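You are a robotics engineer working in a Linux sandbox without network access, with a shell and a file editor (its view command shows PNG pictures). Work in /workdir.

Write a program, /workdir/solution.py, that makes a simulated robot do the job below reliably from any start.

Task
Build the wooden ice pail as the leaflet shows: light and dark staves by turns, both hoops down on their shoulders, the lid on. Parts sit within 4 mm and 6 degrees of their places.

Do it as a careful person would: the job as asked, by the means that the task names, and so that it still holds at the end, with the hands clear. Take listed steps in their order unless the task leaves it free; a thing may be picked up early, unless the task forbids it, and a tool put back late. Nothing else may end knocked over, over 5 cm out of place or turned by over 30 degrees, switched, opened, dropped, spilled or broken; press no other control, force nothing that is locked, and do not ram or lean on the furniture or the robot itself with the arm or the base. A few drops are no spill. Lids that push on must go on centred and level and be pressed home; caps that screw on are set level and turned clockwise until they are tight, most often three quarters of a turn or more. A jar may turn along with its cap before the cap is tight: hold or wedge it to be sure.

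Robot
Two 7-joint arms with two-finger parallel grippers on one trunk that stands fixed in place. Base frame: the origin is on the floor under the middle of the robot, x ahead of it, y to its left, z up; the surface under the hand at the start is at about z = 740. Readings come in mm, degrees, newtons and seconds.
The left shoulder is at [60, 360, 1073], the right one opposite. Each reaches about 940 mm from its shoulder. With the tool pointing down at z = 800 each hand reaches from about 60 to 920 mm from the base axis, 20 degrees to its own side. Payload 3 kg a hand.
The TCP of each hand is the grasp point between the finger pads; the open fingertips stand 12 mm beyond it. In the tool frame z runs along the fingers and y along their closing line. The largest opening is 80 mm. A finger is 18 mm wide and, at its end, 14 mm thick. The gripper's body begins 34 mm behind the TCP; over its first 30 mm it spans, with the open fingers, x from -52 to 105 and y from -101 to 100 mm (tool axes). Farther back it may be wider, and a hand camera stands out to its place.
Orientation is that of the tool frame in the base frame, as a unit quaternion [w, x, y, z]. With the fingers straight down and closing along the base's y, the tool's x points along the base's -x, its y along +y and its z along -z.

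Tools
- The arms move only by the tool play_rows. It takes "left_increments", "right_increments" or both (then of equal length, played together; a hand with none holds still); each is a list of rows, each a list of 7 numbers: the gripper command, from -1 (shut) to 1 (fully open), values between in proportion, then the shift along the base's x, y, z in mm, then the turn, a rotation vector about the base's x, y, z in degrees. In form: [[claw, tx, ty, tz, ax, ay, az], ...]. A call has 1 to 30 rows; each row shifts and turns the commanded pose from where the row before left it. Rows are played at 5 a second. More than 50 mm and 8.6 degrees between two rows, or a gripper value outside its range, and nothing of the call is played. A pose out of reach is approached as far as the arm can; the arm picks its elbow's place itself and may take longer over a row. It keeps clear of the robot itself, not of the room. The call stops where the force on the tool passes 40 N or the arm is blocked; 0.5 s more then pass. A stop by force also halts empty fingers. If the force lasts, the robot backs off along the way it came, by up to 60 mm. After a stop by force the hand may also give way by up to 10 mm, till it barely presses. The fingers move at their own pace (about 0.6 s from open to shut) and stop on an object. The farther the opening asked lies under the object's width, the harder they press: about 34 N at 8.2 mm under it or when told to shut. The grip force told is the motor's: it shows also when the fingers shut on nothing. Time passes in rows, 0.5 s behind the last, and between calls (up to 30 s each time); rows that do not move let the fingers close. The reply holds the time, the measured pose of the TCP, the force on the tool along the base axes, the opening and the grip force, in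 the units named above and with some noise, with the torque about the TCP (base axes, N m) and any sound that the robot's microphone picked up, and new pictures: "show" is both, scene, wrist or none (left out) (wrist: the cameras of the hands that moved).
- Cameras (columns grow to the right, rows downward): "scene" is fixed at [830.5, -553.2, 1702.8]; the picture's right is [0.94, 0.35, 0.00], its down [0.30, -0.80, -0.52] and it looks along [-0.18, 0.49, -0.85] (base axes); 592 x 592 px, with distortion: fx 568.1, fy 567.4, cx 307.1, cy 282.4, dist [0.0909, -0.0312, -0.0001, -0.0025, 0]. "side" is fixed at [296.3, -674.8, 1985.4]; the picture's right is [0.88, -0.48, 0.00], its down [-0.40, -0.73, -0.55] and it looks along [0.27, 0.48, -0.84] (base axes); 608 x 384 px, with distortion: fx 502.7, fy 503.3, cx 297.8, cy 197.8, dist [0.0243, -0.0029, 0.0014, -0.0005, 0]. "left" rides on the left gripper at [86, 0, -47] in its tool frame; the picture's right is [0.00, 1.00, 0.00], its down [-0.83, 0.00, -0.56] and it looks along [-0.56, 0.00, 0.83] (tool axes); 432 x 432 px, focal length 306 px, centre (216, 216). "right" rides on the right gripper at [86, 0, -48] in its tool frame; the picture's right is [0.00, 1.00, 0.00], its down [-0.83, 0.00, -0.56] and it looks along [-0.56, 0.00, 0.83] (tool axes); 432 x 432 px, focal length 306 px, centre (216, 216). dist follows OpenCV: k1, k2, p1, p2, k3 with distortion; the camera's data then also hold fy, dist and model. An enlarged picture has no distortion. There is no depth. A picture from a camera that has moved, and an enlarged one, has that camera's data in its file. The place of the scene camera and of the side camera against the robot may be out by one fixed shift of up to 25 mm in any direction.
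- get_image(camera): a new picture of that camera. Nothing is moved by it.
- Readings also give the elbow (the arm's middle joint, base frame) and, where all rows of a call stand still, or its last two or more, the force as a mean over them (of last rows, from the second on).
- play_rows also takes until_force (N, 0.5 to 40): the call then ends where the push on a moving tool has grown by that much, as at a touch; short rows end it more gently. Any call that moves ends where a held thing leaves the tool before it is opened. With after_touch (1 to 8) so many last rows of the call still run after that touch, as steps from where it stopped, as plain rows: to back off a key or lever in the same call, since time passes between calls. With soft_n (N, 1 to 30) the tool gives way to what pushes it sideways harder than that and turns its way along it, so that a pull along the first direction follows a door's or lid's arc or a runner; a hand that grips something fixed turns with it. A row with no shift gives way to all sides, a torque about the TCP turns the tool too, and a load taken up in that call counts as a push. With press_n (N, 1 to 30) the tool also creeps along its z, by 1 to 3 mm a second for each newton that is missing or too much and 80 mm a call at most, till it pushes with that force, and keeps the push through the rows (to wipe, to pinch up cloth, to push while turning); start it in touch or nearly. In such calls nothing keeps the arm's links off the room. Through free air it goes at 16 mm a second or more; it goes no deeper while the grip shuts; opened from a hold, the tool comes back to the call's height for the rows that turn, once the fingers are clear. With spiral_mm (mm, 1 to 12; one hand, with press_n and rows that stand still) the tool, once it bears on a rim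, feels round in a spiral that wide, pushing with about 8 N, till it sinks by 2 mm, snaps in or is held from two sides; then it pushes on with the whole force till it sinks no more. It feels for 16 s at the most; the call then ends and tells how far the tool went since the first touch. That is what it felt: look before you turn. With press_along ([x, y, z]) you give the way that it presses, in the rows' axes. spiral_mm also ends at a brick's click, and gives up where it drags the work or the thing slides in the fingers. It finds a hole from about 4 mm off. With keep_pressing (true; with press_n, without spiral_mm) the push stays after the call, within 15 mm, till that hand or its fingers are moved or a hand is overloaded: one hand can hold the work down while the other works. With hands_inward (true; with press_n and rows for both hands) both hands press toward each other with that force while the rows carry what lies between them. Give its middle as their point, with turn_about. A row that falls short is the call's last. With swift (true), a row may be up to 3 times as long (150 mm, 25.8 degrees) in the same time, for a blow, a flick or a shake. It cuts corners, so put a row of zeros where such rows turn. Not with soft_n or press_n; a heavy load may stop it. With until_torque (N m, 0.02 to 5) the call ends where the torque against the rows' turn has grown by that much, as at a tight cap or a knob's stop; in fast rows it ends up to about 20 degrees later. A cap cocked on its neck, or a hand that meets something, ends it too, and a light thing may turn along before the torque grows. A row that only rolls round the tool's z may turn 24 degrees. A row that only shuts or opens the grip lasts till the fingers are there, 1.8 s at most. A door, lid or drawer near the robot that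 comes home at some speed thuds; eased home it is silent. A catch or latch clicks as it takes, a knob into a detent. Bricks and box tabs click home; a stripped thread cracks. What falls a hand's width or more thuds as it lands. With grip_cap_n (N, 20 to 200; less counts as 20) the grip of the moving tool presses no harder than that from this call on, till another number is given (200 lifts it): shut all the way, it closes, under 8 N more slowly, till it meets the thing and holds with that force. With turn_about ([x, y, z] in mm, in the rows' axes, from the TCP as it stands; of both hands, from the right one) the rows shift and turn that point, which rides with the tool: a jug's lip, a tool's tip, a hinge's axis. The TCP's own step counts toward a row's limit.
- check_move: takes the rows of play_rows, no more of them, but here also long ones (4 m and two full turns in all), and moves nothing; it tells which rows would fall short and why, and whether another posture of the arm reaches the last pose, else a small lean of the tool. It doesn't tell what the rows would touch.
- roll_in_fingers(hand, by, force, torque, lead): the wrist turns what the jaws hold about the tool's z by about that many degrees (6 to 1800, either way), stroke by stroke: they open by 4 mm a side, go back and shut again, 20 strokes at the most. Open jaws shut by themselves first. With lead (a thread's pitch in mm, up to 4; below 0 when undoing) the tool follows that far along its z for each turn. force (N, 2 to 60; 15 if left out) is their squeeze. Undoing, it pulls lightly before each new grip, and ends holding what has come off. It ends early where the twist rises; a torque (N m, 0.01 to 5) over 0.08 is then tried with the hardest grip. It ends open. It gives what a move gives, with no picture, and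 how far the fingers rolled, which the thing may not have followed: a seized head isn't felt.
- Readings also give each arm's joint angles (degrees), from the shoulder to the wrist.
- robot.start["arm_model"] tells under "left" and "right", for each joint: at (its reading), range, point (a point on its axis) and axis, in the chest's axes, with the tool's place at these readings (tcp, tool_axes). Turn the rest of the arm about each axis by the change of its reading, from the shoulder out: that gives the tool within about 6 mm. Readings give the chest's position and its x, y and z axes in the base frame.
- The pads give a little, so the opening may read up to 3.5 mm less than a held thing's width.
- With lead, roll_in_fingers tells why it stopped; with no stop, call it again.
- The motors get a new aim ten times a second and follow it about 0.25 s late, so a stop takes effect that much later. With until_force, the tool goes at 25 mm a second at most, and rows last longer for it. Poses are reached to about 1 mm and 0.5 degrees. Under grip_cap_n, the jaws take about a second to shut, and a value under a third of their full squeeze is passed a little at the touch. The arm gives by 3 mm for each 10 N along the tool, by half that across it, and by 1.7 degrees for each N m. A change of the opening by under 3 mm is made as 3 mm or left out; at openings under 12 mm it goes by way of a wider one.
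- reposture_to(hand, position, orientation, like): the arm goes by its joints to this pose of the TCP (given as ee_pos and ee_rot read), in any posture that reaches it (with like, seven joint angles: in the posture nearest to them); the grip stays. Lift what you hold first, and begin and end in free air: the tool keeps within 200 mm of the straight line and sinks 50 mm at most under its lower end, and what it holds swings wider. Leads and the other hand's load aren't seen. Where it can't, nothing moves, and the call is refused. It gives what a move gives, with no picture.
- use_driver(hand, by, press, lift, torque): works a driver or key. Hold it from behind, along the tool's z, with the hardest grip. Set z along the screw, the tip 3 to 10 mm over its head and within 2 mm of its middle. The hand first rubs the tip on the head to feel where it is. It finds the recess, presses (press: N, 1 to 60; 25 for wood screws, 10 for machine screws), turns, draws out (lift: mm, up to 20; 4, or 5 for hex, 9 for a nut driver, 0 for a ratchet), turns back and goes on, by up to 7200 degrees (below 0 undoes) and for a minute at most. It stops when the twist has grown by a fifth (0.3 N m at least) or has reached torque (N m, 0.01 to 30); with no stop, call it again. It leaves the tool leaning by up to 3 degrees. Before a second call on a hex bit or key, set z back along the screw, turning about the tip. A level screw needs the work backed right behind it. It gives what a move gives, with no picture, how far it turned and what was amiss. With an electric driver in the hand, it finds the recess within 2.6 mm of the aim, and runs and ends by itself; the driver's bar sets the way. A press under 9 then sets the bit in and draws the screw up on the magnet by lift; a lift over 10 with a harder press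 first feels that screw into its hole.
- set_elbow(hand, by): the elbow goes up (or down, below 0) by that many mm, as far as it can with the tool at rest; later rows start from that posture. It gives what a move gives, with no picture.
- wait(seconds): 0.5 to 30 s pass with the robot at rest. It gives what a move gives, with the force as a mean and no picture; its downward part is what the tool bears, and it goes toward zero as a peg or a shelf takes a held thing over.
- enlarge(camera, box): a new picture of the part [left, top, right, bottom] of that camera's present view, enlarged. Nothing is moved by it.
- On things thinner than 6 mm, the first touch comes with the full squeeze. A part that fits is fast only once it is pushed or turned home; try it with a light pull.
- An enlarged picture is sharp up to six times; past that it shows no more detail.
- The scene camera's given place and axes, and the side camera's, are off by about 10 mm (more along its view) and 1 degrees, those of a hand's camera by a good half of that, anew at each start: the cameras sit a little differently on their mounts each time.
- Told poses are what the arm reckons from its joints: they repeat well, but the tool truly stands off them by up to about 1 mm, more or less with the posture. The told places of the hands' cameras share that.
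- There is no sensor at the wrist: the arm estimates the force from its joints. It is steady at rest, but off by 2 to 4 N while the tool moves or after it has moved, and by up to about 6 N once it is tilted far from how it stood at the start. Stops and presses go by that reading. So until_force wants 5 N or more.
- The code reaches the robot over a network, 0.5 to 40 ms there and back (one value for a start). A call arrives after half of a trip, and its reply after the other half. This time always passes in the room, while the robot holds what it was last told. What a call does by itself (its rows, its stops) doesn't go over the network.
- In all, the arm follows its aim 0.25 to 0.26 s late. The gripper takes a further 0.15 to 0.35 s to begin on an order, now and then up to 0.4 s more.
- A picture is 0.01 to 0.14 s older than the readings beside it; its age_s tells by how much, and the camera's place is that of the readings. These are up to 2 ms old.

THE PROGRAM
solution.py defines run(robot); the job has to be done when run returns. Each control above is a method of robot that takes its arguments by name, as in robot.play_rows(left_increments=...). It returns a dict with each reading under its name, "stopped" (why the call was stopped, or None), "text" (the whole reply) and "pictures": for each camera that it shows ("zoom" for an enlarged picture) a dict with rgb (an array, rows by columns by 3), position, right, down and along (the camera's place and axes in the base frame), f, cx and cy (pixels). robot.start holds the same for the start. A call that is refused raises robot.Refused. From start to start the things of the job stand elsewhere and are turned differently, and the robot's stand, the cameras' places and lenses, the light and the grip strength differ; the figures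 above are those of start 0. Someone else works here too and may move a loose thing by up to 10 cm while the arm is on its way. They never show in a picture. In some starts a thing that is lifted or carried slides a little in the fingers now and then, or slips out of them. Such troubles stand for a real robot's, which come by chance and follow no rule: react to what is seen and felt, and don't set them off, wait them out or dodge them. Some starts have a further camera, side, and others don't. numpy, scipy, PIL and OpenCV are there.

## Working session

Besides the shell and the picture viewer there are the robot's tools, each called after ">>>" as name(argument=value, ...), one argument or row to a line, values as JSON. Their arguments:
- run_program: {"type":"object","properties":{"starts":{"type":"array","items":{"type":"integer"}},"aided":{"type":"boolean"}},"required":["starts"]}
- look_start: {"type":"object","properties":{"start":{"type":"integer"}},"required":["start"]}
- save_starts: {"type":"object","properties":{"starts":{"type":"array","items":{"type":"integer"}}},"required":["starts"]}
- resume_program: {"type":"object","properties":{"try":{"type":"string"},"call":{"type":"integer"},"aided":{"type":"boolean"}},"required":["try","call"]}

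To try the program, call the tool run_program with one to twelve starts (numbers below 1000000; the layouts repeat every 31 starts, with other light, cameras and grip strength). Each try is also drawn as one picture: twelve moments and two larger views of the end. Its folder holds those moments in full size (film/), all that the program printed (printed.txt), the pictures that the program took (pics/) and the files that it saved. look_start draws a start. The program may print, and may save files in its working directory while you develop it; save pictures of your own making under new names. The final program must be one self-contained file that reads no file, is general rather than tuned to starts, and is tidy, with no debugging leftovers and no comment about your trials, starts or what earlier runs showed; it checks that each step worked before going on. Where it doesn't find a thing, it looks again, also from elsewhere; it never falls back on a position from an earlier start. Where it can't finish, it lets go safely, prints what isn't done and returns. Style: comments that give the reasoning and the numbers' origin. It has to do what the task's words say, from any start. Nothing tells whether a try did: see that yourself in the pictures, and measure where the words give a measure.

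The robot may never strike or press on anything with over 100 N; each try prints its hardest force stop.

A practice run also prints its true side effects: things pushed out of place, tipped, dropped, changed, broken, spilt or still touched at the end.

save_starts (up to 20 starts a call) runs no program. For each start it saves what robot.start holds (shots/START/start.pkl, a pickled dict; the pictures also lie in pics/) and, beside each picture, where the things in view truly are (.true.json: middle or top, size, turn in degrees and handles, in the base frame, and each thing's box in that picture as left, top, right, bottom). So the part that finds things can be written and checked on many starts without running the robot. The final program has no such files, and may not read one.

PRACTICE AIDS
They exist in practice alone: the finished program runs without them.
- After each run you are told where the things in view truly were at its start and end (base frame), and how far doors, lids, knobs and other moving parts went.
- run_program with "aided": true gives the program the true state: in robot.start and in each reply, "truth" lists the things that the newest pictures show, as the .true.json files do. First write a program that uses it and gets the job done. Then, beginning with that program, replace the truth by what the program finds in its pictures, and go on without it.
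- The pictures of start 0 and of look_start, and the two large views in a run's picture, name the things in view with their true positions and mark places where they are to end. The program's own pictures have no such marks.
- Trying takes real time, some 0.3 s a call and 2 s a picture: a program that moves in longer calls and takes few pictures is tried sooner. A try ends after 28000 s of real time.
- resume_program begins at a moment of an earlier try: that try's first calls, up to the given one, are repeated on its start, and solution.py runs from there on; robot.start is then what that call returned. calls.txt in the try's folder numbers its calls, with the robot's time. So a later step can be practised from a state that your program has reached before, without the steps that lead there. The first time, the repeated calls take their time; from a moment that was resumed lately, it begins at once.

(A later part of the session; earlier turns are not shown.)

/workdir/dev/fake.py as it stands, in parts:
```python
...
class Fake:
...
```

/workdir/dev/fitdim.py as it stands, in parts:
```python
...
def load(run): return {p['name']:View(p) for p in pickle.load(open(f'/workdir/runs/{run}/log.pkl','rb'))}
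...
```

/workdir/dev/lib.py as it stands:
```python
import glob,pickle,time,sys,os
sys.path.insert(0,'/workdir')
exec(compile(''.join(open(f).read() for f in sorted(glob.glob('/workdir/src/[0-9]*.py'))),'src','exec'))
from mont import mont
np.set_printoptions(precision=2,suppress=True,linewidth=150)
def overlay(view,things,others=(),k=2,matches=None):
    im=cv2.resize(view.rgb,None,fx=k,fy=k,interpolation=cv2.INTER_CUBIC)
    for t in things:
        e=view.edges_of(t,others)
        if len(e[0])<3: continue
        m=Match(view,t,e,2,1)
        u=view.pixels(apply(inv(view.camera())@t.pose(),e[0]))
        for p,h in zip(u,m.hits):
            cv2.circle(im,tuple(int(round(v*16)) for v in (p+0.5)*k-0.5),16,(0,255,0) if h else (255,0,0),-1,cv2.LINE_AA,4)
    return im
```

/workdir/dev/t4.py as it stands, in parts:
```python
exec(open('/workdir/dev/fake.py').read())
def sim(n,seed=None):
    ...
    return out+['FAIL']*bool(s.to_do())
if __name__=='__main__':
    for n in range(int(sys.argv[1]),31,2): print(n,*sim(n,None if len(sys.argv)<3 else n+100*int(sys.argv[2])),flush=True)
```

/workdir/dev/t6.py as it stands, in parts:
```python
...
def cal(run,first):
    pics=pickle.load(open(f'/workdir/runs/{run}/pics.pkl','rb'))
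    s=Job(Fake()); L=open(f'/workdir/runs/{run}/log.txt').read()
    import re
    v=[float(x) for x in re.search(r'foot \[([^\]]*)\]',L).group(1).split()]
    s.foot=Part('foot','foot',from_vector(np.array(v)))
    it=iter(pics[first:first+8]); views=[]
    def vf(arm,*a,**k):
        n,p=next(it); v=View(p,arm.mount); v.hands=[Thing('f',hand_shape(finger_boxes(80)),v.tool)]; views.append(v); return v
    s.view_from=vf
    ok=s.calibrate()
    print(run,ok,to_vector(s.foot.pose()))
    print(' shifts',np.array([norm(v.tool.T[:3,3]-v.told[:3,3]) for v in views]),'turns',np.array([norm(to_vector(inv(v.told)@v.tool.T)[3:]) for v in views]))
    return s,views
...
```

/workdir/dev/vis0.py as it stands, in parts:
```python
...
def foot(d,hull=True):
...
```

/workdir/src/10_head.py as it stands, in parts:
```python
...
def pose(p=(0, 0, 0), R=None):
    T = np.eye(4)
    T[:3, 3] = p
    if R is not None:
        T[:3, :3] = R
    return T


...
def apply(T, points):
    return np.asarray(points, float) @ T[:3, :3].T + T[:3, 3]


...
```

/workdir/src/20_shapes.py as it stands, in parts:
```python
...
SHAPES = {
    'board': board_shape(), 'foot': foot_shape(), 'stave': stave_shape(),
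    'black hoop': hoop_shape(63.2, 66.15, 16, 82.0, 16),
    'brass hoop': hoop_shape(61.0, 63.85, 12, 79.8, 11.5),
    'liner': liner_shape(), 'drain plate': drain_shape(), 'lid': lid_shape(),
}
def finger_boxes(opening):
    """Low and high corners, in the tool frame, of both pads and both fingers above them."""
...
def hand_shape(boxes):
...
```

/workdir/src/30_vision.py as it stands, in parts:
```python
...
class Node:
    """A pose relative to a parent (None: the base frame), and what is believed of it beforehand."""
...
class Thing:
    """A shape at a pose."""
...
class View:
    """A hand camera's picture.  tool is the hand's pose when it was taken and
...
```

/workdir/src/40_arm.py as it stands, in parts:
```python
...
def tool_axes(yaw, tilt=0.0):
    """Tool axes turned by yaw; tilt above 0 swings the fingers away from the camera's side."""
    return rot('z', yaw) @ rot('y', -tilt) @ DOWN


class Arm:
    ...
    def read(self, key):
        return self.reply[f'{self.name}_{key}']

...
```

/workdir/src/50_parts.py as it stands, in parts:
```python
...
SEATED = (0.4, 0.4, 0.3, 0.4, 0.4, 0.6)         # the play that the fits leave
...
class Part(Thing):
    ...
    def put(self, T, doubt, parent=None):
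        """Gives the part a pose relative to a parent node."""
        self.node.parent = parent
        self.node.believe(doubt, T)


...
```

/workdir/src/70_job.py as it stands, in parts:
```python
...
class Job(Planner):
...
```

>>> run_program(
  starts=[12,28,11,22,14,4,9,25],
  aided=true,
)

```text
start 12: the program ran to its end; ended at 542 s after 361 calls; force stops 0; side effects: none; picture: runs/020_start12/film.png
truly, at the start (base frame, mm): pail foot middle [799.0, -21.0, 764.0], turned 175.0 degrees; light stave middle [614.0, 77.0, 804.0], turned -90.0 degrees; dark stave middle [615.0, -133.0, 804.0], turned -90.0 degrees; light stave middle [614.0, 160.0, 804.0], turned -90.0 degrees; dark stave middle [615.0, -216.0, 804.0], turned -90.0 degrees; light stave middle [613.0, 243.0, 804.0], turned -90.0 degrees; dark stave middle [615.0, -299.0, 804.0], turned -90.0 degrees; light stave middle [613.0, 326.0, 804.0], turned -90.0 degrees; dark stave middle [616.0, -382.0, 804.0], turned -90.0 degrees; black hoop middle [791.0, 363.0, 757.0], turned 47.0 degrees; brass hoop middle [766.0, -383.0, 755.0], turned -6.0 degrees; steel liner middle [795.0, 161.0, 801.0], turned 156.0 degrees; drain plate middle [708.0, -193.0, 793.0], turned -90.0 degrees; pail lid middle [832.0, -205.0, 770.0], turned -169.0 degrees; grey work board middle [730.0, -28.0, 750.0], turned -90.0 degrees; door lever middle [389.0, 622.0, 1021.0], turned to -0.0 degrees (shut 0.0, open 40.0)
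truly, at the end (base frame, mm): pail foot middle [751.0, -24.0, 764.0], turned -156.0 degrees; light stave middle [606.0, 78.0, 804.0], turned -90.0 degrees; dark stave middle [615.0, -134.0, 804.0], turned -90.0 degrees; light stave middle [614.0, 160.0, 804.0], turned -90.0 degrees; dark stave middle [616.0, -216.0, 804.0], turned -90.0 degrees; light stave middle [751.0, 90.0, 755.0], turned -99.0 degrees; dark stave middle [697.0, -47.0, 814.0], turned -66.0 degrees; light stave middle [658.0, 197.0, 804.0], turned -91.0 degrees; dark stave middle [616.0, -382.0, 804.0], turned -90.0 degrees; black hoop middle [791.0, 363.0, 757.0], turned 47.0 degrees; brass hoop middle [766.0, -383.0, 755.0], turned -6.0 degrees; steel liner middle [795.0, 160.0, 801.0], turned 156.0 degrees; drain plate middle [708.0, -193.0, 793.0], turned -90.0 degrees; pail lid middle [832.0, -205.0, 770.0], turned -169.0 degrees; door lever middle [389.0, 622.0, 1021.0], turned to -0.0 degrees (shut 0.0, open 40.0)
truly, parts that move: door lever turns from 0 (shut) to 40 (open) degrees: -0 at the start, -0 to -0 on the way, -0 at the end
Setback: dropped on purpose.
Setback: dropped on purpose.
Setback: dropped on purpose.
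Setback: dropped on purpose.
Setback: dropped on purpose.
Setback: dropped on purpose.
Setback: dropped on purpose.
Traceback (most recent call last):
  File "solution.py", line 1869, in run
    try: _run(r)
         ~~~~^^^
  File "solution.py", line 1734, in run
    job.build()
    ~~~~~~~~~^^
  File "solution.py", line 1725, in build
    self.advance(self.to_do()[0])
                 ~~~~~~~~~~~~^^^
IndexError: list index out of range
calls 361 pics 80 robot time 541.7 real 478 cpu 68 elbows 390.2 -398.9

start 28: the program ran to its end; ended at 817 s after 539 calls; force stops 0; side effects: none; picture: runs/020_start28/film.png
truly, at the start (base frame, mm): pail foot middle [820.0, -28.0, 764.0], turned -90.0 degrees; light stave middle [675.0, 77.0, 804.0], turned -90.0 degrees; dark stave middle [674.0, -133.0, 804.0], turned -90.0 degrees; light stave middle [675.0, 160.0, 804.0], turned -90.0 degrees; dark stave middle [674.0, -216.0, 804.0], turned -90.0 degrees; light stave middle [675.0, 243.0, 804.0], turned -90.0 degrees; dark stave middle [674.0, -299.0, 804.0], turned -90.0 degrees; light stave middle [675.0, 326.0, 804.0], turned -90.0 degrees; dark stave middle [674.0, -382.0, 804.0], turned -90.0 degrees; black hoop middle [812.0, 335.0, 757.0], turned 28.0 degrees; brass hoop middle [814.0, -388.0, 755.0], turned 77.0 degrees; steel liner middle [870.0, 132.0, 801.0], turned -90.0 degrees; drain plate middle [644.0, -21.0, 793.0], turned 92.0 degrees; pail lid middle [834.0, -215.0, 770.0], turned 170.0 degrees; door lever middle [439.0, 622.0, 1021.0], turned to -0.0 degrees (shut 0.0, open 40.0)
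truly, at the end (base frame, mm): pail foot middle [745.0, -18.0, 770.0], turned -71.0 degrees; light stave middle [666.0, 64.0, 792.0], turned -129.0 degrees; dark stave middle [718.0, -193.0, 755.0], turned 178.0 degrees; light stave middle [642.0, -80.0, 755.0], turned -96.0 degrees; dark stave middle [698.0, -50.0, 828.0], turned -72.0 degrees; light stave middle [746.0, 236.0, 770.0], turned -36.0 degrees; dark stave middle [674.0, -299.0, 804.0], turned -90.0 degrees; light stave middle [674.0, 325.0, 804.0], turned -90.0 degrees; dark stave middle [674.0, -382.0, 804.0], turned -90.0 degrees; black hoop middle [812.0, 335.0, 757.0], turned 28.0 degrees; brass hoop middle [814.0, -388.0, 755.0], turned 77.0 degrees; steel liner middle [870.0, 132.0, 801.0], turned -90.0 degrees; drain plate middle [761.0, 201.0, 793.0], turned 95.0 degrees; pail lid middle [834.0, -215.0, 770.0], turned 170.0 degrees; door lever middle [439.0, 622.0, 1021.0], turned to -0.0 degrees (shut 0.0, open 40.0)
truly, parts that move: door lever turns from 0 (shut) to 40 (open) degrees: -0 at the start, -0 to -0 on the way, -0 at the end
Setback: dropped on purpose.
Setback: dropped on purpose.
Setback: dropped on purpose.
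Setback: dropped on purpose.
Setback: dropped on purpose.
Setback: the dark stave has slipped out.
Setback: the dark stave is not where it was.
Setback: the dark stave is not where it was.
Setback: the dark stave is not where it was.
Setback: the dark stave is not where it was.
Setback: the dark stave is not where it was.
Setback: the dark stave is not where it was.
Setback: the dark stave is not where it was.
Setback: the dark stave is not where it was.
Not finished: the dark stave is not where it was.  Not on the pail: dark stave, dark stave, dark stave
calls 539 pics 119 robot time 816.9 real 665 cpu 102 elbows 404.1 -405.0

start 11: the program ran to its end; ended at 662 s after 424 calls; force stops 0; side effects: none; picture: runs/020_start11/film.png
truly, at the start (base frame, mm): pail foot middle [770.0, -78.0, 764.0], turned -90.0 degrees; light stave middle [625.0, 27.0, 804.0], turned -90.0 degrees; dark stave middle [624.0, -183.0, 804.0], turned -90.0 degrees; light stave middle [625.0, 110.0, 804.0], turned -90.0 degrees; dark stave middle [624.0, -266.0, 804.0], turned -90.0 degrees; light stave middle [625.0, 193.0, 804.0], turned -90.0 degrees; dark stave middle [624.0, -349.0, 804.0], turned -90.0 degrees; light stave middle [625.0, 276.0, 804.0], turned -90.0 degrees; dark stave middle [624.0, -432.0, 804.0], turned -90.0 degrees; black hoop middle [796.0, 298.0, 757.0], turned -175.0 degrees; brass hoop middle [793.0, -459.0, 755.0], turned -108.0 degrees; steel liner middle [734.0, 133.0, 801.0], turned 130.0 degrees; drain plate middle [581.0, -69.0, 793.0], turned -81.0 degrees; pail lid middle [842.0, -236.0, 770.0], turned -90.0 degrees; grey work board middle [740.0, -78.0, 750.0], turned -90.0 degrees
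truly, at the end (base frame, mm): pail foot middle [715.0, -40.0, 764.0], turned -76.0 degrees; light stave middle [583.0, 13.0, 758.0], turned -129.0 degrees; dark stave middle [631.0, 34.0, 772.0], turned 163.0 degrees; light stave middle [658.0, -56.0, 814.0], turned -75.0 degrees; dark stave middle [661.0, -271.0, 762.0], turned -171.0 degrees; light stave middle [701.0, 17.0, 814.0], turned -166.0 degrees; dark stave middle [664.0, -12.0, 833.0], turned -120.0 degrees; light stave middle [729.0, -97.0, 814.0], turned 14.0 degrees; dark stave middle [701.0, -268.0, 767.0], turned -125.0 degrees; black hoop middle [796.0, 298.0, 757.0], turned -175.0 degrees; brass hoop middle [793.0, -459.0, 755.0], turned -108.0 degrees; steel liner middle [734.0, 133.0, 801.0], turned 130.0 degrees; drain plate middle [568.0, -71.0, 791.0], turned -80.0 degrees; pail lid middle [842.0, -236.0, 770.0], turned -90.0 degrees; door lever middle [389.0, 572.0, 1021.0], turned to -0.0 degrees (shut 0.0, open 40.0)
truly, parts that move: door lever turns from 0 (shut) to 40 (open) degrees: -0 at the start, -0 to -0 on the way, -0 at the end
Setback: dropped on purpose.
Setback: the dark stave does not go in.
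Setback: dropped on purpose.
Setback: dropped on purpose.
Setback: dropped on purpose.
Setback: dropped on purpose.
Traceback (most recent call last):
  File "solution.py", line 1869, in run
    try: _run(r)
         ~~~~^^^
  File "solution.py", line 1734, in run
    job.build()
    ~~~~~~~~~^^
  File "solution.py", line 1725, in build
    self.advance(self.to_do()[0])
                 ~~~~~~~~~~~~^^^
IndexError: list index out of range
calls 424 pics 92 robot time 661.8 real 632 cpu 89 elbows 391.0 -447.0

start 22: the program ran to its end; ended at 555 s after 361 calls; force stops 0; side effects: none; picture: runs/020_start22/film.png
truly, at the start (base frame, mm): pail foot middle [820.0, -21.0, 764.0], turned 76.0 degrees; light stave middle [609.0, 79.0, 804.0], turned -89.0 degrees; dark stave middle [613.0, -131.0, 804.0], turned -89.0 degrees; light stave middle [608.0, 162.0, 804.0], turned -89.0 degrees; dark stave middle [614.0, -214.0, 804.0], turned -89.0 degrees; light stave middle [606.0, 245.0, 804.0], turned -89.0 degrees; dark stave middle [616.0, -297.0, 804.0], turned -89.0 degrees; light stave middle [605.0, 328.0, 804.0], turned -89.0 degrees; dark stave middle [617.0, -379.0, 804.0], turned -89.0 degrees; black hoop middle [762.0, 340.0, 757.0], turned -22.0 degrees; brass hoop middle [762.0, -331.0, 755.0], turned -170.0 degrees; steel liner middle [804.0, 138.0, 801.0], turned -89.0 degrees; drain plate middle [707.0, -189.0, 793.0], turned -89.0 degrees; pail lid middle [831.0, -180.0, 770.0], turned -89.0 degrees; grey work board middle [727.0, -24.0, 750.0], turned -89.0 degrees
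truly, at the end (base frame, mm): pail foot middle [712.0, -39.0, 764.0], turned 56.0 degrees; light stave middle [655.0, -50.0, 814.0], turned -79.0 degrees; dark stave middle [612.0, -131.0, 804.0], turned -89.0 degrees; light stave middle [701.0, 18.0, 814.0], turned -169.0 degrees; dark stave middle [664.0, -6.0, 814.0], turned -124.0 degrees; light stave middle [663.0, 79.0, 804.0], turned -42.0 degrees; dark stave middle [680.0, -88.0, 814.0], turned -34.0 degrees; light stave middle [755.0, -179.0, 765.0], turned 7.0 degrees; dark stave middle [651.0, -204.0, 804.0], turned -56.0 degrees; black hoop middle [762.0, 340.0, 757.0], turned -22.0 degrees; brass hoop middle [762.0, -331.0, 755.0], turned -170.0 degrees; steel liner middle [804.0, 138.0, 801.0], turned -89.0 degrees; drain plate middle [708.0, -189.0, 793.0], turned -90.0 degrees; pail lid middle [831.0, -180.0, 770.0], turned -89.0 degrees; door lever middle [389.0, 672.0, 1021.0], turned to -0.0 degrees (shut 0.0, open 40.0)
truly, parts that move: door lever turns from 0 (shut) to 40 (open) degrees: -0 at the start, -0 to -0 on the way, -0 at the end
Setback: dropped on purpose.
Setback: dropped on purpose.
Setback: dropped on purpose.
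Setback: dropped on purpose.
Setback: dropped on purpose.
Traceback (most recent call last):
  File "solution.py", line 1869, in run
    try: _run(r)
         ~~~~^^^
  File "solution.py", line 1734, in run
    job.build()
    ~~~~~~~~~^^
  File "solution.py", line 1725, in build
    self.advance(self.to_do()[0])
                 ~~~~~~~~~~~~^^^
IndexError: list index out of range
calls 361 pics 78 robot time 555.0 real 529 cpu 72 elbows 387.9 -406.0

start 14: the program ran to its end; ended at 733 s after 467 calls; force stops 0; side effects: none; picture: runs/020_start14/film.png
truly, at the start (base frame, mm): pail foot middle [818.0, 77.0, 764.0], turned -93.0 degrees; light stave middle [678.0, 189.0, 804.0], turned -93.0 degrees; dark stave middle [668.0, -21.0, 804.0], turned -93.0 degrees; light stave middle [682.0, 272.0, 804.0], turned -93.0 degrees; dark stave middle [664.0, -104.0, 804.0], turned -93.0 degrees; light stave middle [686.0, 354.0, 804.0], turned -93.0 degrees; dark stave middle [660.0, -187.0, 804.0], turned -93.0 degrees; light stave middle [690.0, 437.0, 804.0], turned -93.0 degrees; dark stave middle [656.0, -270.0, 804.0], turned -93.0 degrees; black hoop middle [836.0, 429.0, 757.0], turned 163.0 degrees; brass hoop middle [812.0, -294.0, 755.0], turned -93.0 degrees; steel liner middle [826.0, 263.0, 801.0], turned -151.0 degrees; drain plate middle [758.0, -86.0, 793.0], turned -93.0 degrees; pail lid middle [882.0, -84.0, 770.0], turned -93.0 degrees; door middle [150.0, 722.0, 999.0], turned to 0.0 degrees (shut 0.0, open 100.0); door lever middle [439.0, 722.0, 1021.0], turned to -0.0 degrees (shut 0.0, open 40.0)
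truly, at the end (base frame, mm): pail foot middle [818.0, 77.0, 764.0], turned -93.0 degrees; light stave middle [722.0, 104.0, 775.0], turned -93.0 degrees; dark stave middle [668.0, -19.0, 804.0], turned -92.0 degrees; light stave middle [759.0, 195.0, 755.0], turned -121.0 degrees; dark stave middle [760.0, -22.0, 762.0], turned -87.0 degrees; light stave middle [686.0, 355.0, 804.0], turned -93.0 degrees; dark stave middle [750.0, 8.0, 768.0], turned -137.0 degrees; light stave middle [681.0, 99.0, 774.0], turned -99.0 degrees; dark stave middle [656.0, -271.0, 804.0], turned -93.0 degrees; black hoop middle [836.0, 429.0, 757.0], turned 163.0 degrees; brass hoop middle [812.0, -294.0, 755.0], turned -93.0 degrees; steel liner middle [827.0, 262.0, 801.0], turned -151.0 degrees; drain plate middle [758.0, -86.0, 793.0], turned -93.0 degrees; pail lid middle [882.0, -84.0, 770.0], turned -93.0 degrees; door lever middle [439.0, 722.0, 1021.0], turned to -0.0 degrees (shut 0.0, open 40.0)
truly, parts that move: door turns from 0 (shut) to 100 (open) degrees: 0 at the start, 0 to 0 on the way, 0 at the end; door lever turns from 0 (shut) to 40 (open) degrees: -0 at the start, -0 to -0 on the way, -0 at the end
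Setback: dropped on purpose.
Setback: dropped on purpose.
Setback: dropped on purpose.
Setback: dropped on purpose.
Setback: the dark stave does not go in.
Setback: the dark stave does not go in.
Setback: dropped on purpose.
Setback: dropped on purpose.
Setback: dropped on purpose.
Setback: dropped on purpose.
Traceback (most recent call last):
  File "solution.py", line 1869, in run
    try: _run(r)
         ~~~~^^^
  File "solution.py", line 1734, in run
    job.build()
    ~~~~~~~~~^^
  File "solution.py", line 1725, in build
    self.advance(self.to_do()[0])
                 ~~~~~~~~~~~~^^^
IndexError: list index out of range
calls 467 pics 104 robot time 733.1 real 627 cpu 94 elbows 415.0 -394.1

start 4: the program ran to its end; ended at 816 s after 542 calls; force stops 0; side effects: none; picture: runs/020_start4/film.png
truly, at the start (base frame, mm): pail foot middle [765.0, -86.0, 764.0], turned -93.0 degrees; light stave middle [624.0, 25.0, 804.0], turned -93.0 degrees; dark stave middle [615.0, -184.0, 804.0], turned -93.0 degrees; light stave middle [628.0, 108.0, 804.0], turned -93.0 degrees; dark stave middle [611.0, -267.0, 804.0], turned -93.0 degrees; light stave middle [632.0, 191.0, 804.0], turned -93.0 degrees; dark stave middle [607.0, -350.0, 804.0], turned -93.0 degrees; light stave middle [636.0, 274.0, 804.0], turned -93.0 degrees; dark stave middle [603.0, -433.0, 804.0], turned -93.0 degrees; black hoop middle [774.0, 280.0, 757.0], turned -111.0 degrees; brass hoop middle [791.0, -426.0, 755.0], turned -103.0 degrees; steel liner middle [776.0, 91.0, 801.0], turned 178.0 degrees; drain plate middle [705.0, -249.0, 793.0], turned -93.0 degrees; pail lid middle [829.0, -248.0, 770.0], turned -93.0 degrees; door lever middle [389.0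, 572.0, 1021.0], turned to -0.0 degrees (shut 0.0, open 40.0); grey work board middle [735.0, -85.0, 750.0], turned -93.0 degrees
truly, at the end (base frame, mm): pail foot middle [764.0, -86.0, 764.0], turned -79.0 degrees; light stave middle [624.0, 26.0, 804.0], turned -93.0 degrees; dark stave middle [708.0, -53.0, 834.0], turned -131.0 degrees; light stave middle [628.0, 108.0, 804.0], turned -92.0 degrees; dark stave middle [661.0, -255.0, 764.0], turned -112.0 degrees; light stave middle [763.0, -52.0, 785.0], turned -47.0 degrees; dark stave middle [607.0, -350.0, 804.0], turned -93.0 degrees; light stave middle [707.0, -98.0, 814.0], turned -79.0 degrees; dark stave middle [603.0, -433.0, 804.0], turned -93.0 degrees; black hoop middle [774.0, 280.0, 757.0], turned -111.0 degrees; brass hoop middle [791.0, -426.0, 755.0], turned -103.0 degrees; steel liner middle [776.0, 91.0, 801.0], turned 178.0 degrees; drain plate middle [681.0, -334.0, 793.0], turned -93.0 degrees; pail lid middle [829.0, -248.0, 770.0], turned -93.0 degrees; door lever middle [389.0, 572.0, 1021.0], turned to -0.0 degrees (shut 0.0, open 40.0)
truly, parts that move: door lever turns from 0 (shut) to 40 (open) degrees: -0 at the start, -0 to -0 on the way, -0 at the end
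Setback: dropped on purpose.
Setback: dropped on purpose.
Setback: dropped on purpose.
Setback: dropped on purpose.
Setback: the dark stave does not go in.
Setback: the dark stave is not where it was.
Setback: the dark stave is not where it was.
Setback: the dark stave is not where it was.
Setback: the dark stave is not where it was.
Setback: the dark stave is not where it was.
Setback: the dark stave is not where it was.
Setback: the dark stave is not where it was.
Setback: the dark stave is not where it was.
Setback: the dark stave is not where it was.
Not finished: the dark stave is not where it was.  Not on the pail: dark stave, dark stave, dark stave
calls 542 pics 127 robot time 816.0 real 687 cpu 113 elbows 389.1 -460.0

start 9: the program ran to its end; ended at 1003 s after 657 calls; force stops 0; side effects: none; picture: runs/020_start9/film.png
truly, at the start (base frame, mm): pail foot middle [767.0, 19.0, 764.0], turned -91.0 degrees; light stave middle [624.0, 127.0, 804.0], turned -91.0 degrees; dark stave middle [619.0, -83.0, 804.0], turned -91.0 degrees; light stave middle [626.0, 210.0, 804.0], turned -91.0 degrees; dark stave middle [617.0, -166.0, 804.0], turned -91.0 degrees; light stave middle [628.0, 293.0, 804.0], turned -91.0 degrees; dark stave middle [615.0, -249.0, 804.0], turned -91.0 degrees; light stave middle [630.0, 376.0, 804.0], turned -91.0 degrees; dark stave middle [613.0, -332.0, 804.0], turned -91.0 degrees; black hoop middle [816.0, 356.0, 757.0], turned 165.0 degrees; brass hoop middle [752.0, -302.0, 755.0], turned -102.0 degrees; steel liner middle [821.0, 177.0, 801.0], turned -91.0 degrees; drain plate middle [711.0, -145.0, 793.0], turned -91.0 degrees; pail lid middle [835.0, -141.0, 770.0], turned -91.0 degrees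; grey work board middle [737.0, 19.0, 750.0], turned -91.0 degrees; door lever middle [389.0, 672.0, 1021.0], turned to -0.0 degrees (shut 0.0, open 40.0)
truly, at the end (base frame, mm): pail foot middle [767.0, 19.0, 764.0], turned -91.0 degrees; light stave middle [689.0, 34.0, 804.0], turned -92.0 degrees; dark stave middle [564.0, -86.0, 754.0], turned -91.0 degrees; light stave middle [570.0, 196.0, 753.0], turned -90.0 degrees; dark stave middle [617.0, -166.0, 804.0], turned -91.0 degrees; light stave middle [746.0, 148.0, 755.0], turned 9.0 degrees; dark stave middle [615.0, -249.0, 804.0], turned -91.0 degrees; light stave middle [681.0, 379.0, 755.0], turned -17.0 degrees; dark stave middle [613.0, -332.0, 804.0], turned -91.0 degrees; black hoop middle [816.0, 356.0, 757.0], turned 165.0 degrees; brass hoop middle [752.0, -302.0, 755.0], turned -102.0 degrees; steel liner middle [821.0, 178.0, 801.0], turned -91.0 degrees; drain plate middle [711.0, -145.0, 793.0], turned -91.0 degrees; pail lid middle [835.0, -141.0, 770.0], turned -91.0 degrees; door lever middle [389.0, 672.0, 1021.0], turned to -0.0 degrees (shut 0.0, open 40.0)
truly, parts that move: door lever turns from 0 (shut) to 40 (open) degrees: -0 at the start, -0 to -0 on the way, -0 at the end
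Setback: dropped on purpose.
Setback: dropped on purpose.
Setback: dropped on purpose.
Setback: the light stave does not go in.
Setback: the light stave does not go in.
Setback: dropped on purpose.
Setback: the dark stave does not go in.
Setback: the dark stave is not where it was.
Setback: the dark stave is not where it was.
Setback: the dark stave is not where it was.
Setback: the dark stave is not where it was.
Setback: the dark stave is not where it was.
Setback: the dark stave is not where it was.
Setback: the dark stave is not where it was.
Setback: the dark stave is not where it was.
Setback: the dark stave is not where it was.
Not finished: the dark stave is not where it was.  Not on the pail: dark stave, dark stave, dark stave, dark stave
calls 657 pics 148 robot time 1003.0 real 846 cpu 126 elbows 401.9 -381.0

start 25: the program ran to its end; ended at 642 s after 427 calls; force stops 0; side effects: none; picture: runs/020_start25/film.png
truly, at the start (base frame, mm): pail foot middle [770.0, 72.0, 764.0], turned -90.0 degrees; light stave middle [625.0, 177.0, 804.0], turned -90.0 degrees; dark stave middle [625.0, -33.0, 804.0], turned -90.0 degrees; light stave middle [625.0, 260.0, 804.0], turned -90.0 degrees; dark stave middle [625.0, -116.0, 804.0], turned -90.0 degrees; light stave middle [625.0, 343.0, 804.0], turned -90.0 degrees; dark stave middle [625.0, -199.0, 804.0], turned -90.0 degrees; light stave middle [625.0, 426.0, 804.0], turned -90.0 degrees; dark stave middle [625.0, -282.0, 804.0], turned -90.0 degrees; black hoop middle [762.0, 466.0, 757.0], turned 65.0 degrees; brass hoop middle [757.0, -267.0, 755.0], turned 118.0 degrees; steel liner middle [820.0, 232.0, 801.0], turned -90.0 degrees; drain plate middle [718.0, -93.0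, 793.0], turned -90.0 degrees; pail lid middle [842.0, -86.0, 770.0], turned -90.0 degrees; grey work board middle [740.0, 72.0, 750.0], turned -90.0 degrees; door lever middle [389.0, 722.0, 1021.0], turned to -0.0 degrees (shut 0.0, open 40.0)
truly, at the end (base frame, mm): pail foot middle [716.0, 52.0, 764.0], turned -62.0 degrees; light stave middle [717.0, 164.0, 755.0], turned -79.0 degrees; dark stave middle [661.0, 67.0, 833.0], turned -109.0 degrees; light stave middle [677.0, 175.0, 768.0], turned -165.0 degrees; dark stave middle [655.0, -11.0, 813.0], turned -90.0 degrees; light stave middle [612.0, 45.0, 755.0], turned 30.0 degrees; dark stave middle [548.0, -133.0, 748.0], turned -146.0 degrees; light stave middle [668.0, 23.0, 815.0], turned -62.0 degrees; dark stave middle [624.0, -284.0, 804.0], turned -90.0 degrees; black hoop middle [762.0, 466.0, 757.0], turned 65.0 degrees; brass hoop middle [757.0, -267.0, 755.0], turned 118.0 degrees; steel liner middle [820.0, 232.0, 801.0], turned -90.0 degrees; drain plate middle [718.0, -93.0, 793.0], turned -90.0 degrees; pail lid middle [842.0, -86.0, 770.0], turned -90.0 degrees; door lever middle [389.0, 722.0, 1021.0], turned to -0.0 degrees (shut 0.0, open 40.0)
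truly, parts that move: door lever turns from 0 (shut) to 40 (open) degrees: -0 at the start, -0 to -0 on the way, -0 at the end
Setback: dropped on purpose.
Setback: dropped on purpose.
Setback: dropped on purpose.
Setback: dropped on purpose.
Setback: dropped on purpose.
Setback: dropped on purpose.
Setback: the dark stave does not go in.
Setback: dropped on purpose.
Traceback (most recent call last):
  File "solution.py", line 1869, in run
    try: _run(r)
         ~~~~^^^
  File "solution.py", line 1734, in run
    job.build()
    ~~~~~~~~~^^
  File "solution.py", line 1725, in build
    self.advance(self.to_do()[0])
                 ~~~~~~~~~~~~^^^
IndexError: list index out of range
calls 427 pics 95 robot time 642.3 real 580 cpu 83 elbows 409.0 -393.9
```

```bash
cd /workdir && cat > dev/dl.py <<'E'
exec(open('/workdir/dev/fake.py').read())
def drop_cases(pat='020'):
    out=[]
    for r in sorted(glob.glob(f'/workdir/runs/{pat}_*')):
        S=pickle.load(open(r+'/drops.pkl','rb')); pics=pickle.load(open(r+'/pics.pkl','rb')); old=[]
        for k,d in enumerate(S):
            if not d['lost']: continue
            tr={}
            for T in d['truth']:
                for t in (T['things'] if isinstance(T,dict) else T) or []:
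                    if 'stave' in t['name']: tr[tuple(np.round(np.array(t['centre'])/4))]=t
            known=[apply(T,SHAPES[kk].middle) for n,kk,T,s in d['things'] if kk=='stave']
            new=[t for t in tr.values() if t['name']==d['lost'][0][0] and all(norm(np.array(t['centre'])-c)>9 for c in known)]
            fresh=[t for t in new if all(norm(np.array(t['centre'])-c)>5 for c in old)]
            old=[np.array(t['centre']) for t in tr.values() if all(norm(np.array(t['centre'])-c)>9 for c in known)]
            out.append(dict(run=r.split('/')[-1],k=k,d=d,pics=[(pics[i][1],m) for i,m in d['pics']],fresh=fresh,old=[c for c in old if all(norm(c-t['centre'])>1 for t in fresh)]))
    return out
def job_of(c):
    s=Job(Fake()); ts=[Part(n,k,T) for n,k,T,seat in c['d']['things']]
    s.board,s.foot,s.parts=ts[0],ts[1],ts[2:]
    for t,(n,k,T,seat) in zip(ts,c['d']['things']):
        t.seat=seat
        if seat is not None: t.put(inv(s.foot.pose())@T,SEATED,s.foot.node)
    views=[]
    for p,m in c['pics']:
        v=View(p,Node(m)); v.hands=[Thing('f',hand_shape(finger_boxes(80)),v.tool)]; views.append(v)
    for a in s.arms: a.at=a.aim=pose((500,-330*a.side,1090),tool_axes(40*a.side,28))
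    n,T=c['d']['lost'][0]; part=Part(n,'stave',T); s.parts.append(part)
    return s,views,part
if __name__=='__main__':
    for i,c in enumerate(drop_cases()):
        B=inv(c['d']['things'][0][2]); n,T=c['d']['lost'][0]
        print(i,c['run'],n[:5],apply(B,T[:3,3])[:2].round(),'->',[(apply(B,t['centre']).round().tolist(),t['yaw'],t['tilt']) for t in c['fresh']],len(c['old']))
E
python dev/dl.py; grep -h DROPPED runs/020*/log.txt | awk '{print $NF}' | tr -d ']' | tr '\n' ' '
```

```text
0 020_start11 light [-42.  17.] -> [([-76.0, 55.0, 56.0], -90.0, 0)] 0
1 020_start11 dark  [-76.  68.] -> [([-109.0, 112.0, 24.0], 163.0, 114)] 1
2 020_start11 dark  [ -98. -102.] -> [([-79.0, -195.0, 14.0], -168.0, 90)] 2
3 020_start11 dark  [-74.  68.] -> [([-76.0, 66.0, 85.0], -120.0, 6)] 3
4 020_start11 dark  [ -90. -129.] -> [([-39.0, -190.0, 19.0], -125.0, 98)] 4
5 020_start12 light [-110.  107.] -> [([-123.0, 107.0, 57.0], -90.0, 9)] 0
6 020_start12 light [-111.  189.] -> [([-115.0, 189.0, 57.0], -90.0, 0)] 1
7 020_start12 light [-20.  78.] -> [([22.0, 119.0, 8.0], -99.0, 90)] 2
8 020_start12 light [-50. 184.] -> [([-71.0, 226.0, 57.0], -91.0, 0)] 3
9 020_start12 dark  [-108. -105.] -> [([-114.0, -105.0, 57.0], -90.0, 0)] 4
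10 020_start12 dark  [-108. -187.] -> [([-113.0, -187.0, 58.0], -90.0, 0)] 5
11 020_start12 dark  [-107. -354.] -> [([-113.0, -353.0, 58.0], -90.0, 0)] 6
12 020_start14 light [-35.   9.] -> [([-47.0, 21.0, 33.0], -93.0, 60)] 0
13 020_start14 light [-69.  95.] -> [([-35.0, 116.0, 7.0], -121.0, 90)] 1
14 020_start14 light [-110.  272.] -> [([-116.0, 272.0, 55.0], -93.0, 0)] 2
15 020_start14 light [-30.  12.] -> [([-81.0, 13.0, 31.0], -105.0, 65)] 3
16 020_start14 dark  [-108. -102.] -> [([-115.0, -103.0, 56.0], -92.0, 0)] 4
17 020_start14 dark  [-55. -63.] -> [([-20.0, -105.0, 15.0], -95.0, 90)] 5
18 020_start14 dark  [-28.  -0.] -> [([-23.0, -101.0, 14.0], -87.0, 90), ([-35.0, -72.0, 20.0], -137.0, 81)] 5
19 020_start14 dark  [-109. -355.] -> [([-114.0, -355.0, 56.0], -93.0, 0)] 7
20 020_start22 light [-52.  90.] -> [([-62.0, 104.0, 56.0], -42.0, 0)] 0
21 020_start22 light [ -6. -73.] -> [([25.0, -157.0, 17.0], 7.0, 94)] 1
22 020_start22 dark  [-109. -103.] -> [([-117.0, -105.0, 56.0], -89.0, 0)] 2
23 020_start22 dark  [-48. -62.] -> [([-48.0, -63.0, 66.0], -34.0, 0)] 3
24 020_start22 dark  [-57. -98.] -> [([-79.0, -179.0, 56.0], -56.0, 0)] 4
25 020_start25 light [-69.  53.] -> [([-23.0, 92.0, 7.0], -79.0, 90)] 0
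26 020_start25 light [-83. 125.] -> [([-58.0, 100.0, 20.0], -157.0, 90)] 1
27 020_start25 light [-28.  -0.] -> [([-78.0, -35.0, 7.0], -15.0, 90)] 2
28 020_start25 dark  [-82.  -4.] -> [([-85.0, -5.0, 86.0], -110.0, 2)] 3
29 020_start25 dark  [-86. -34.] -> [([-84.0, -87.0, 67.0], -93.0, 16)] 4
30 020_start25 dark  [-102. -204.] -> [([-192.0, -205.0, -1.0], -146.0, 99)] 5
31 020_start25 dark  [-109. -357.] -> [([-79.0, -5.0, 85.0], -109.0, 8), ([-116.0, -356.0, 55.0], -90.0, 0)] 5
32 020_start28 light [-49.  28.] -> [([-90.0, 74.0, 56.0], -90.0, 0)] 0
33 020_start28 light [-38.  22.] -> [([-66.0, -22.0, 7.0], -176.0, 90)] 1
34 020_start28 light [-79. 170.] -> [([-44.0, 265.0, 22.0], -36.0, 88)] 2
35 020_start28 light [-109.  355.] -> [([-116.0, 354.0, 56.0], -90.0, 0)] 3
36 020_start28 dark  [-50. -25.] -> [([-71.0, -164.0, 7.0], 178.0, 90)] 4
37 020_start4 light [-110.  105.] -> [([-116.0, 105.0, 56.0], -93.0, 0)] 0
38 020_start4 light [-110.  188.] -> [([-116.0, 187.0, 56.0], -92.0, 0)] 1
39 020_start4 light [-29.   1.] -> [([36.0, 33.0, 38.0], -60.0, 90)] 2
40 020_start4 dark  [-23.  30.] -> [([-29.0, 30.0, 87.0], -130.0, 2)] 3
41 020_start9 light [-34.  10.] -> [([-47.0, 15.0, 56.0], -91.0, 0)] 0
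42 020_start9 light [-95. 157.] -> [([-171.0, 174.0, 5.0], -89.0, 109)] 1
43 020_start9 light [-35.  23.] -> [([6.0, 130.0, 7.0], 9.0, 90)] 2
44 020_start9 light [-85. 249.] -> [([-64.0, 359.0, 7.0], -17.0, 90)] 3
987.65 986.44 993.89 985.75 994.37 986.68 877.36  986.18 915.11 961.57  985.37 984.74 961.05 985.38 892.97 985.55 987.16 893.62 995.37 996.55 987.06 993.41 993.62 984.58 984.92 986.21 993.49 994.1 994.67 980.87  988.03 986.17 879.41 986.26 963.07  990.04 985.29   985.35 985.71 
```

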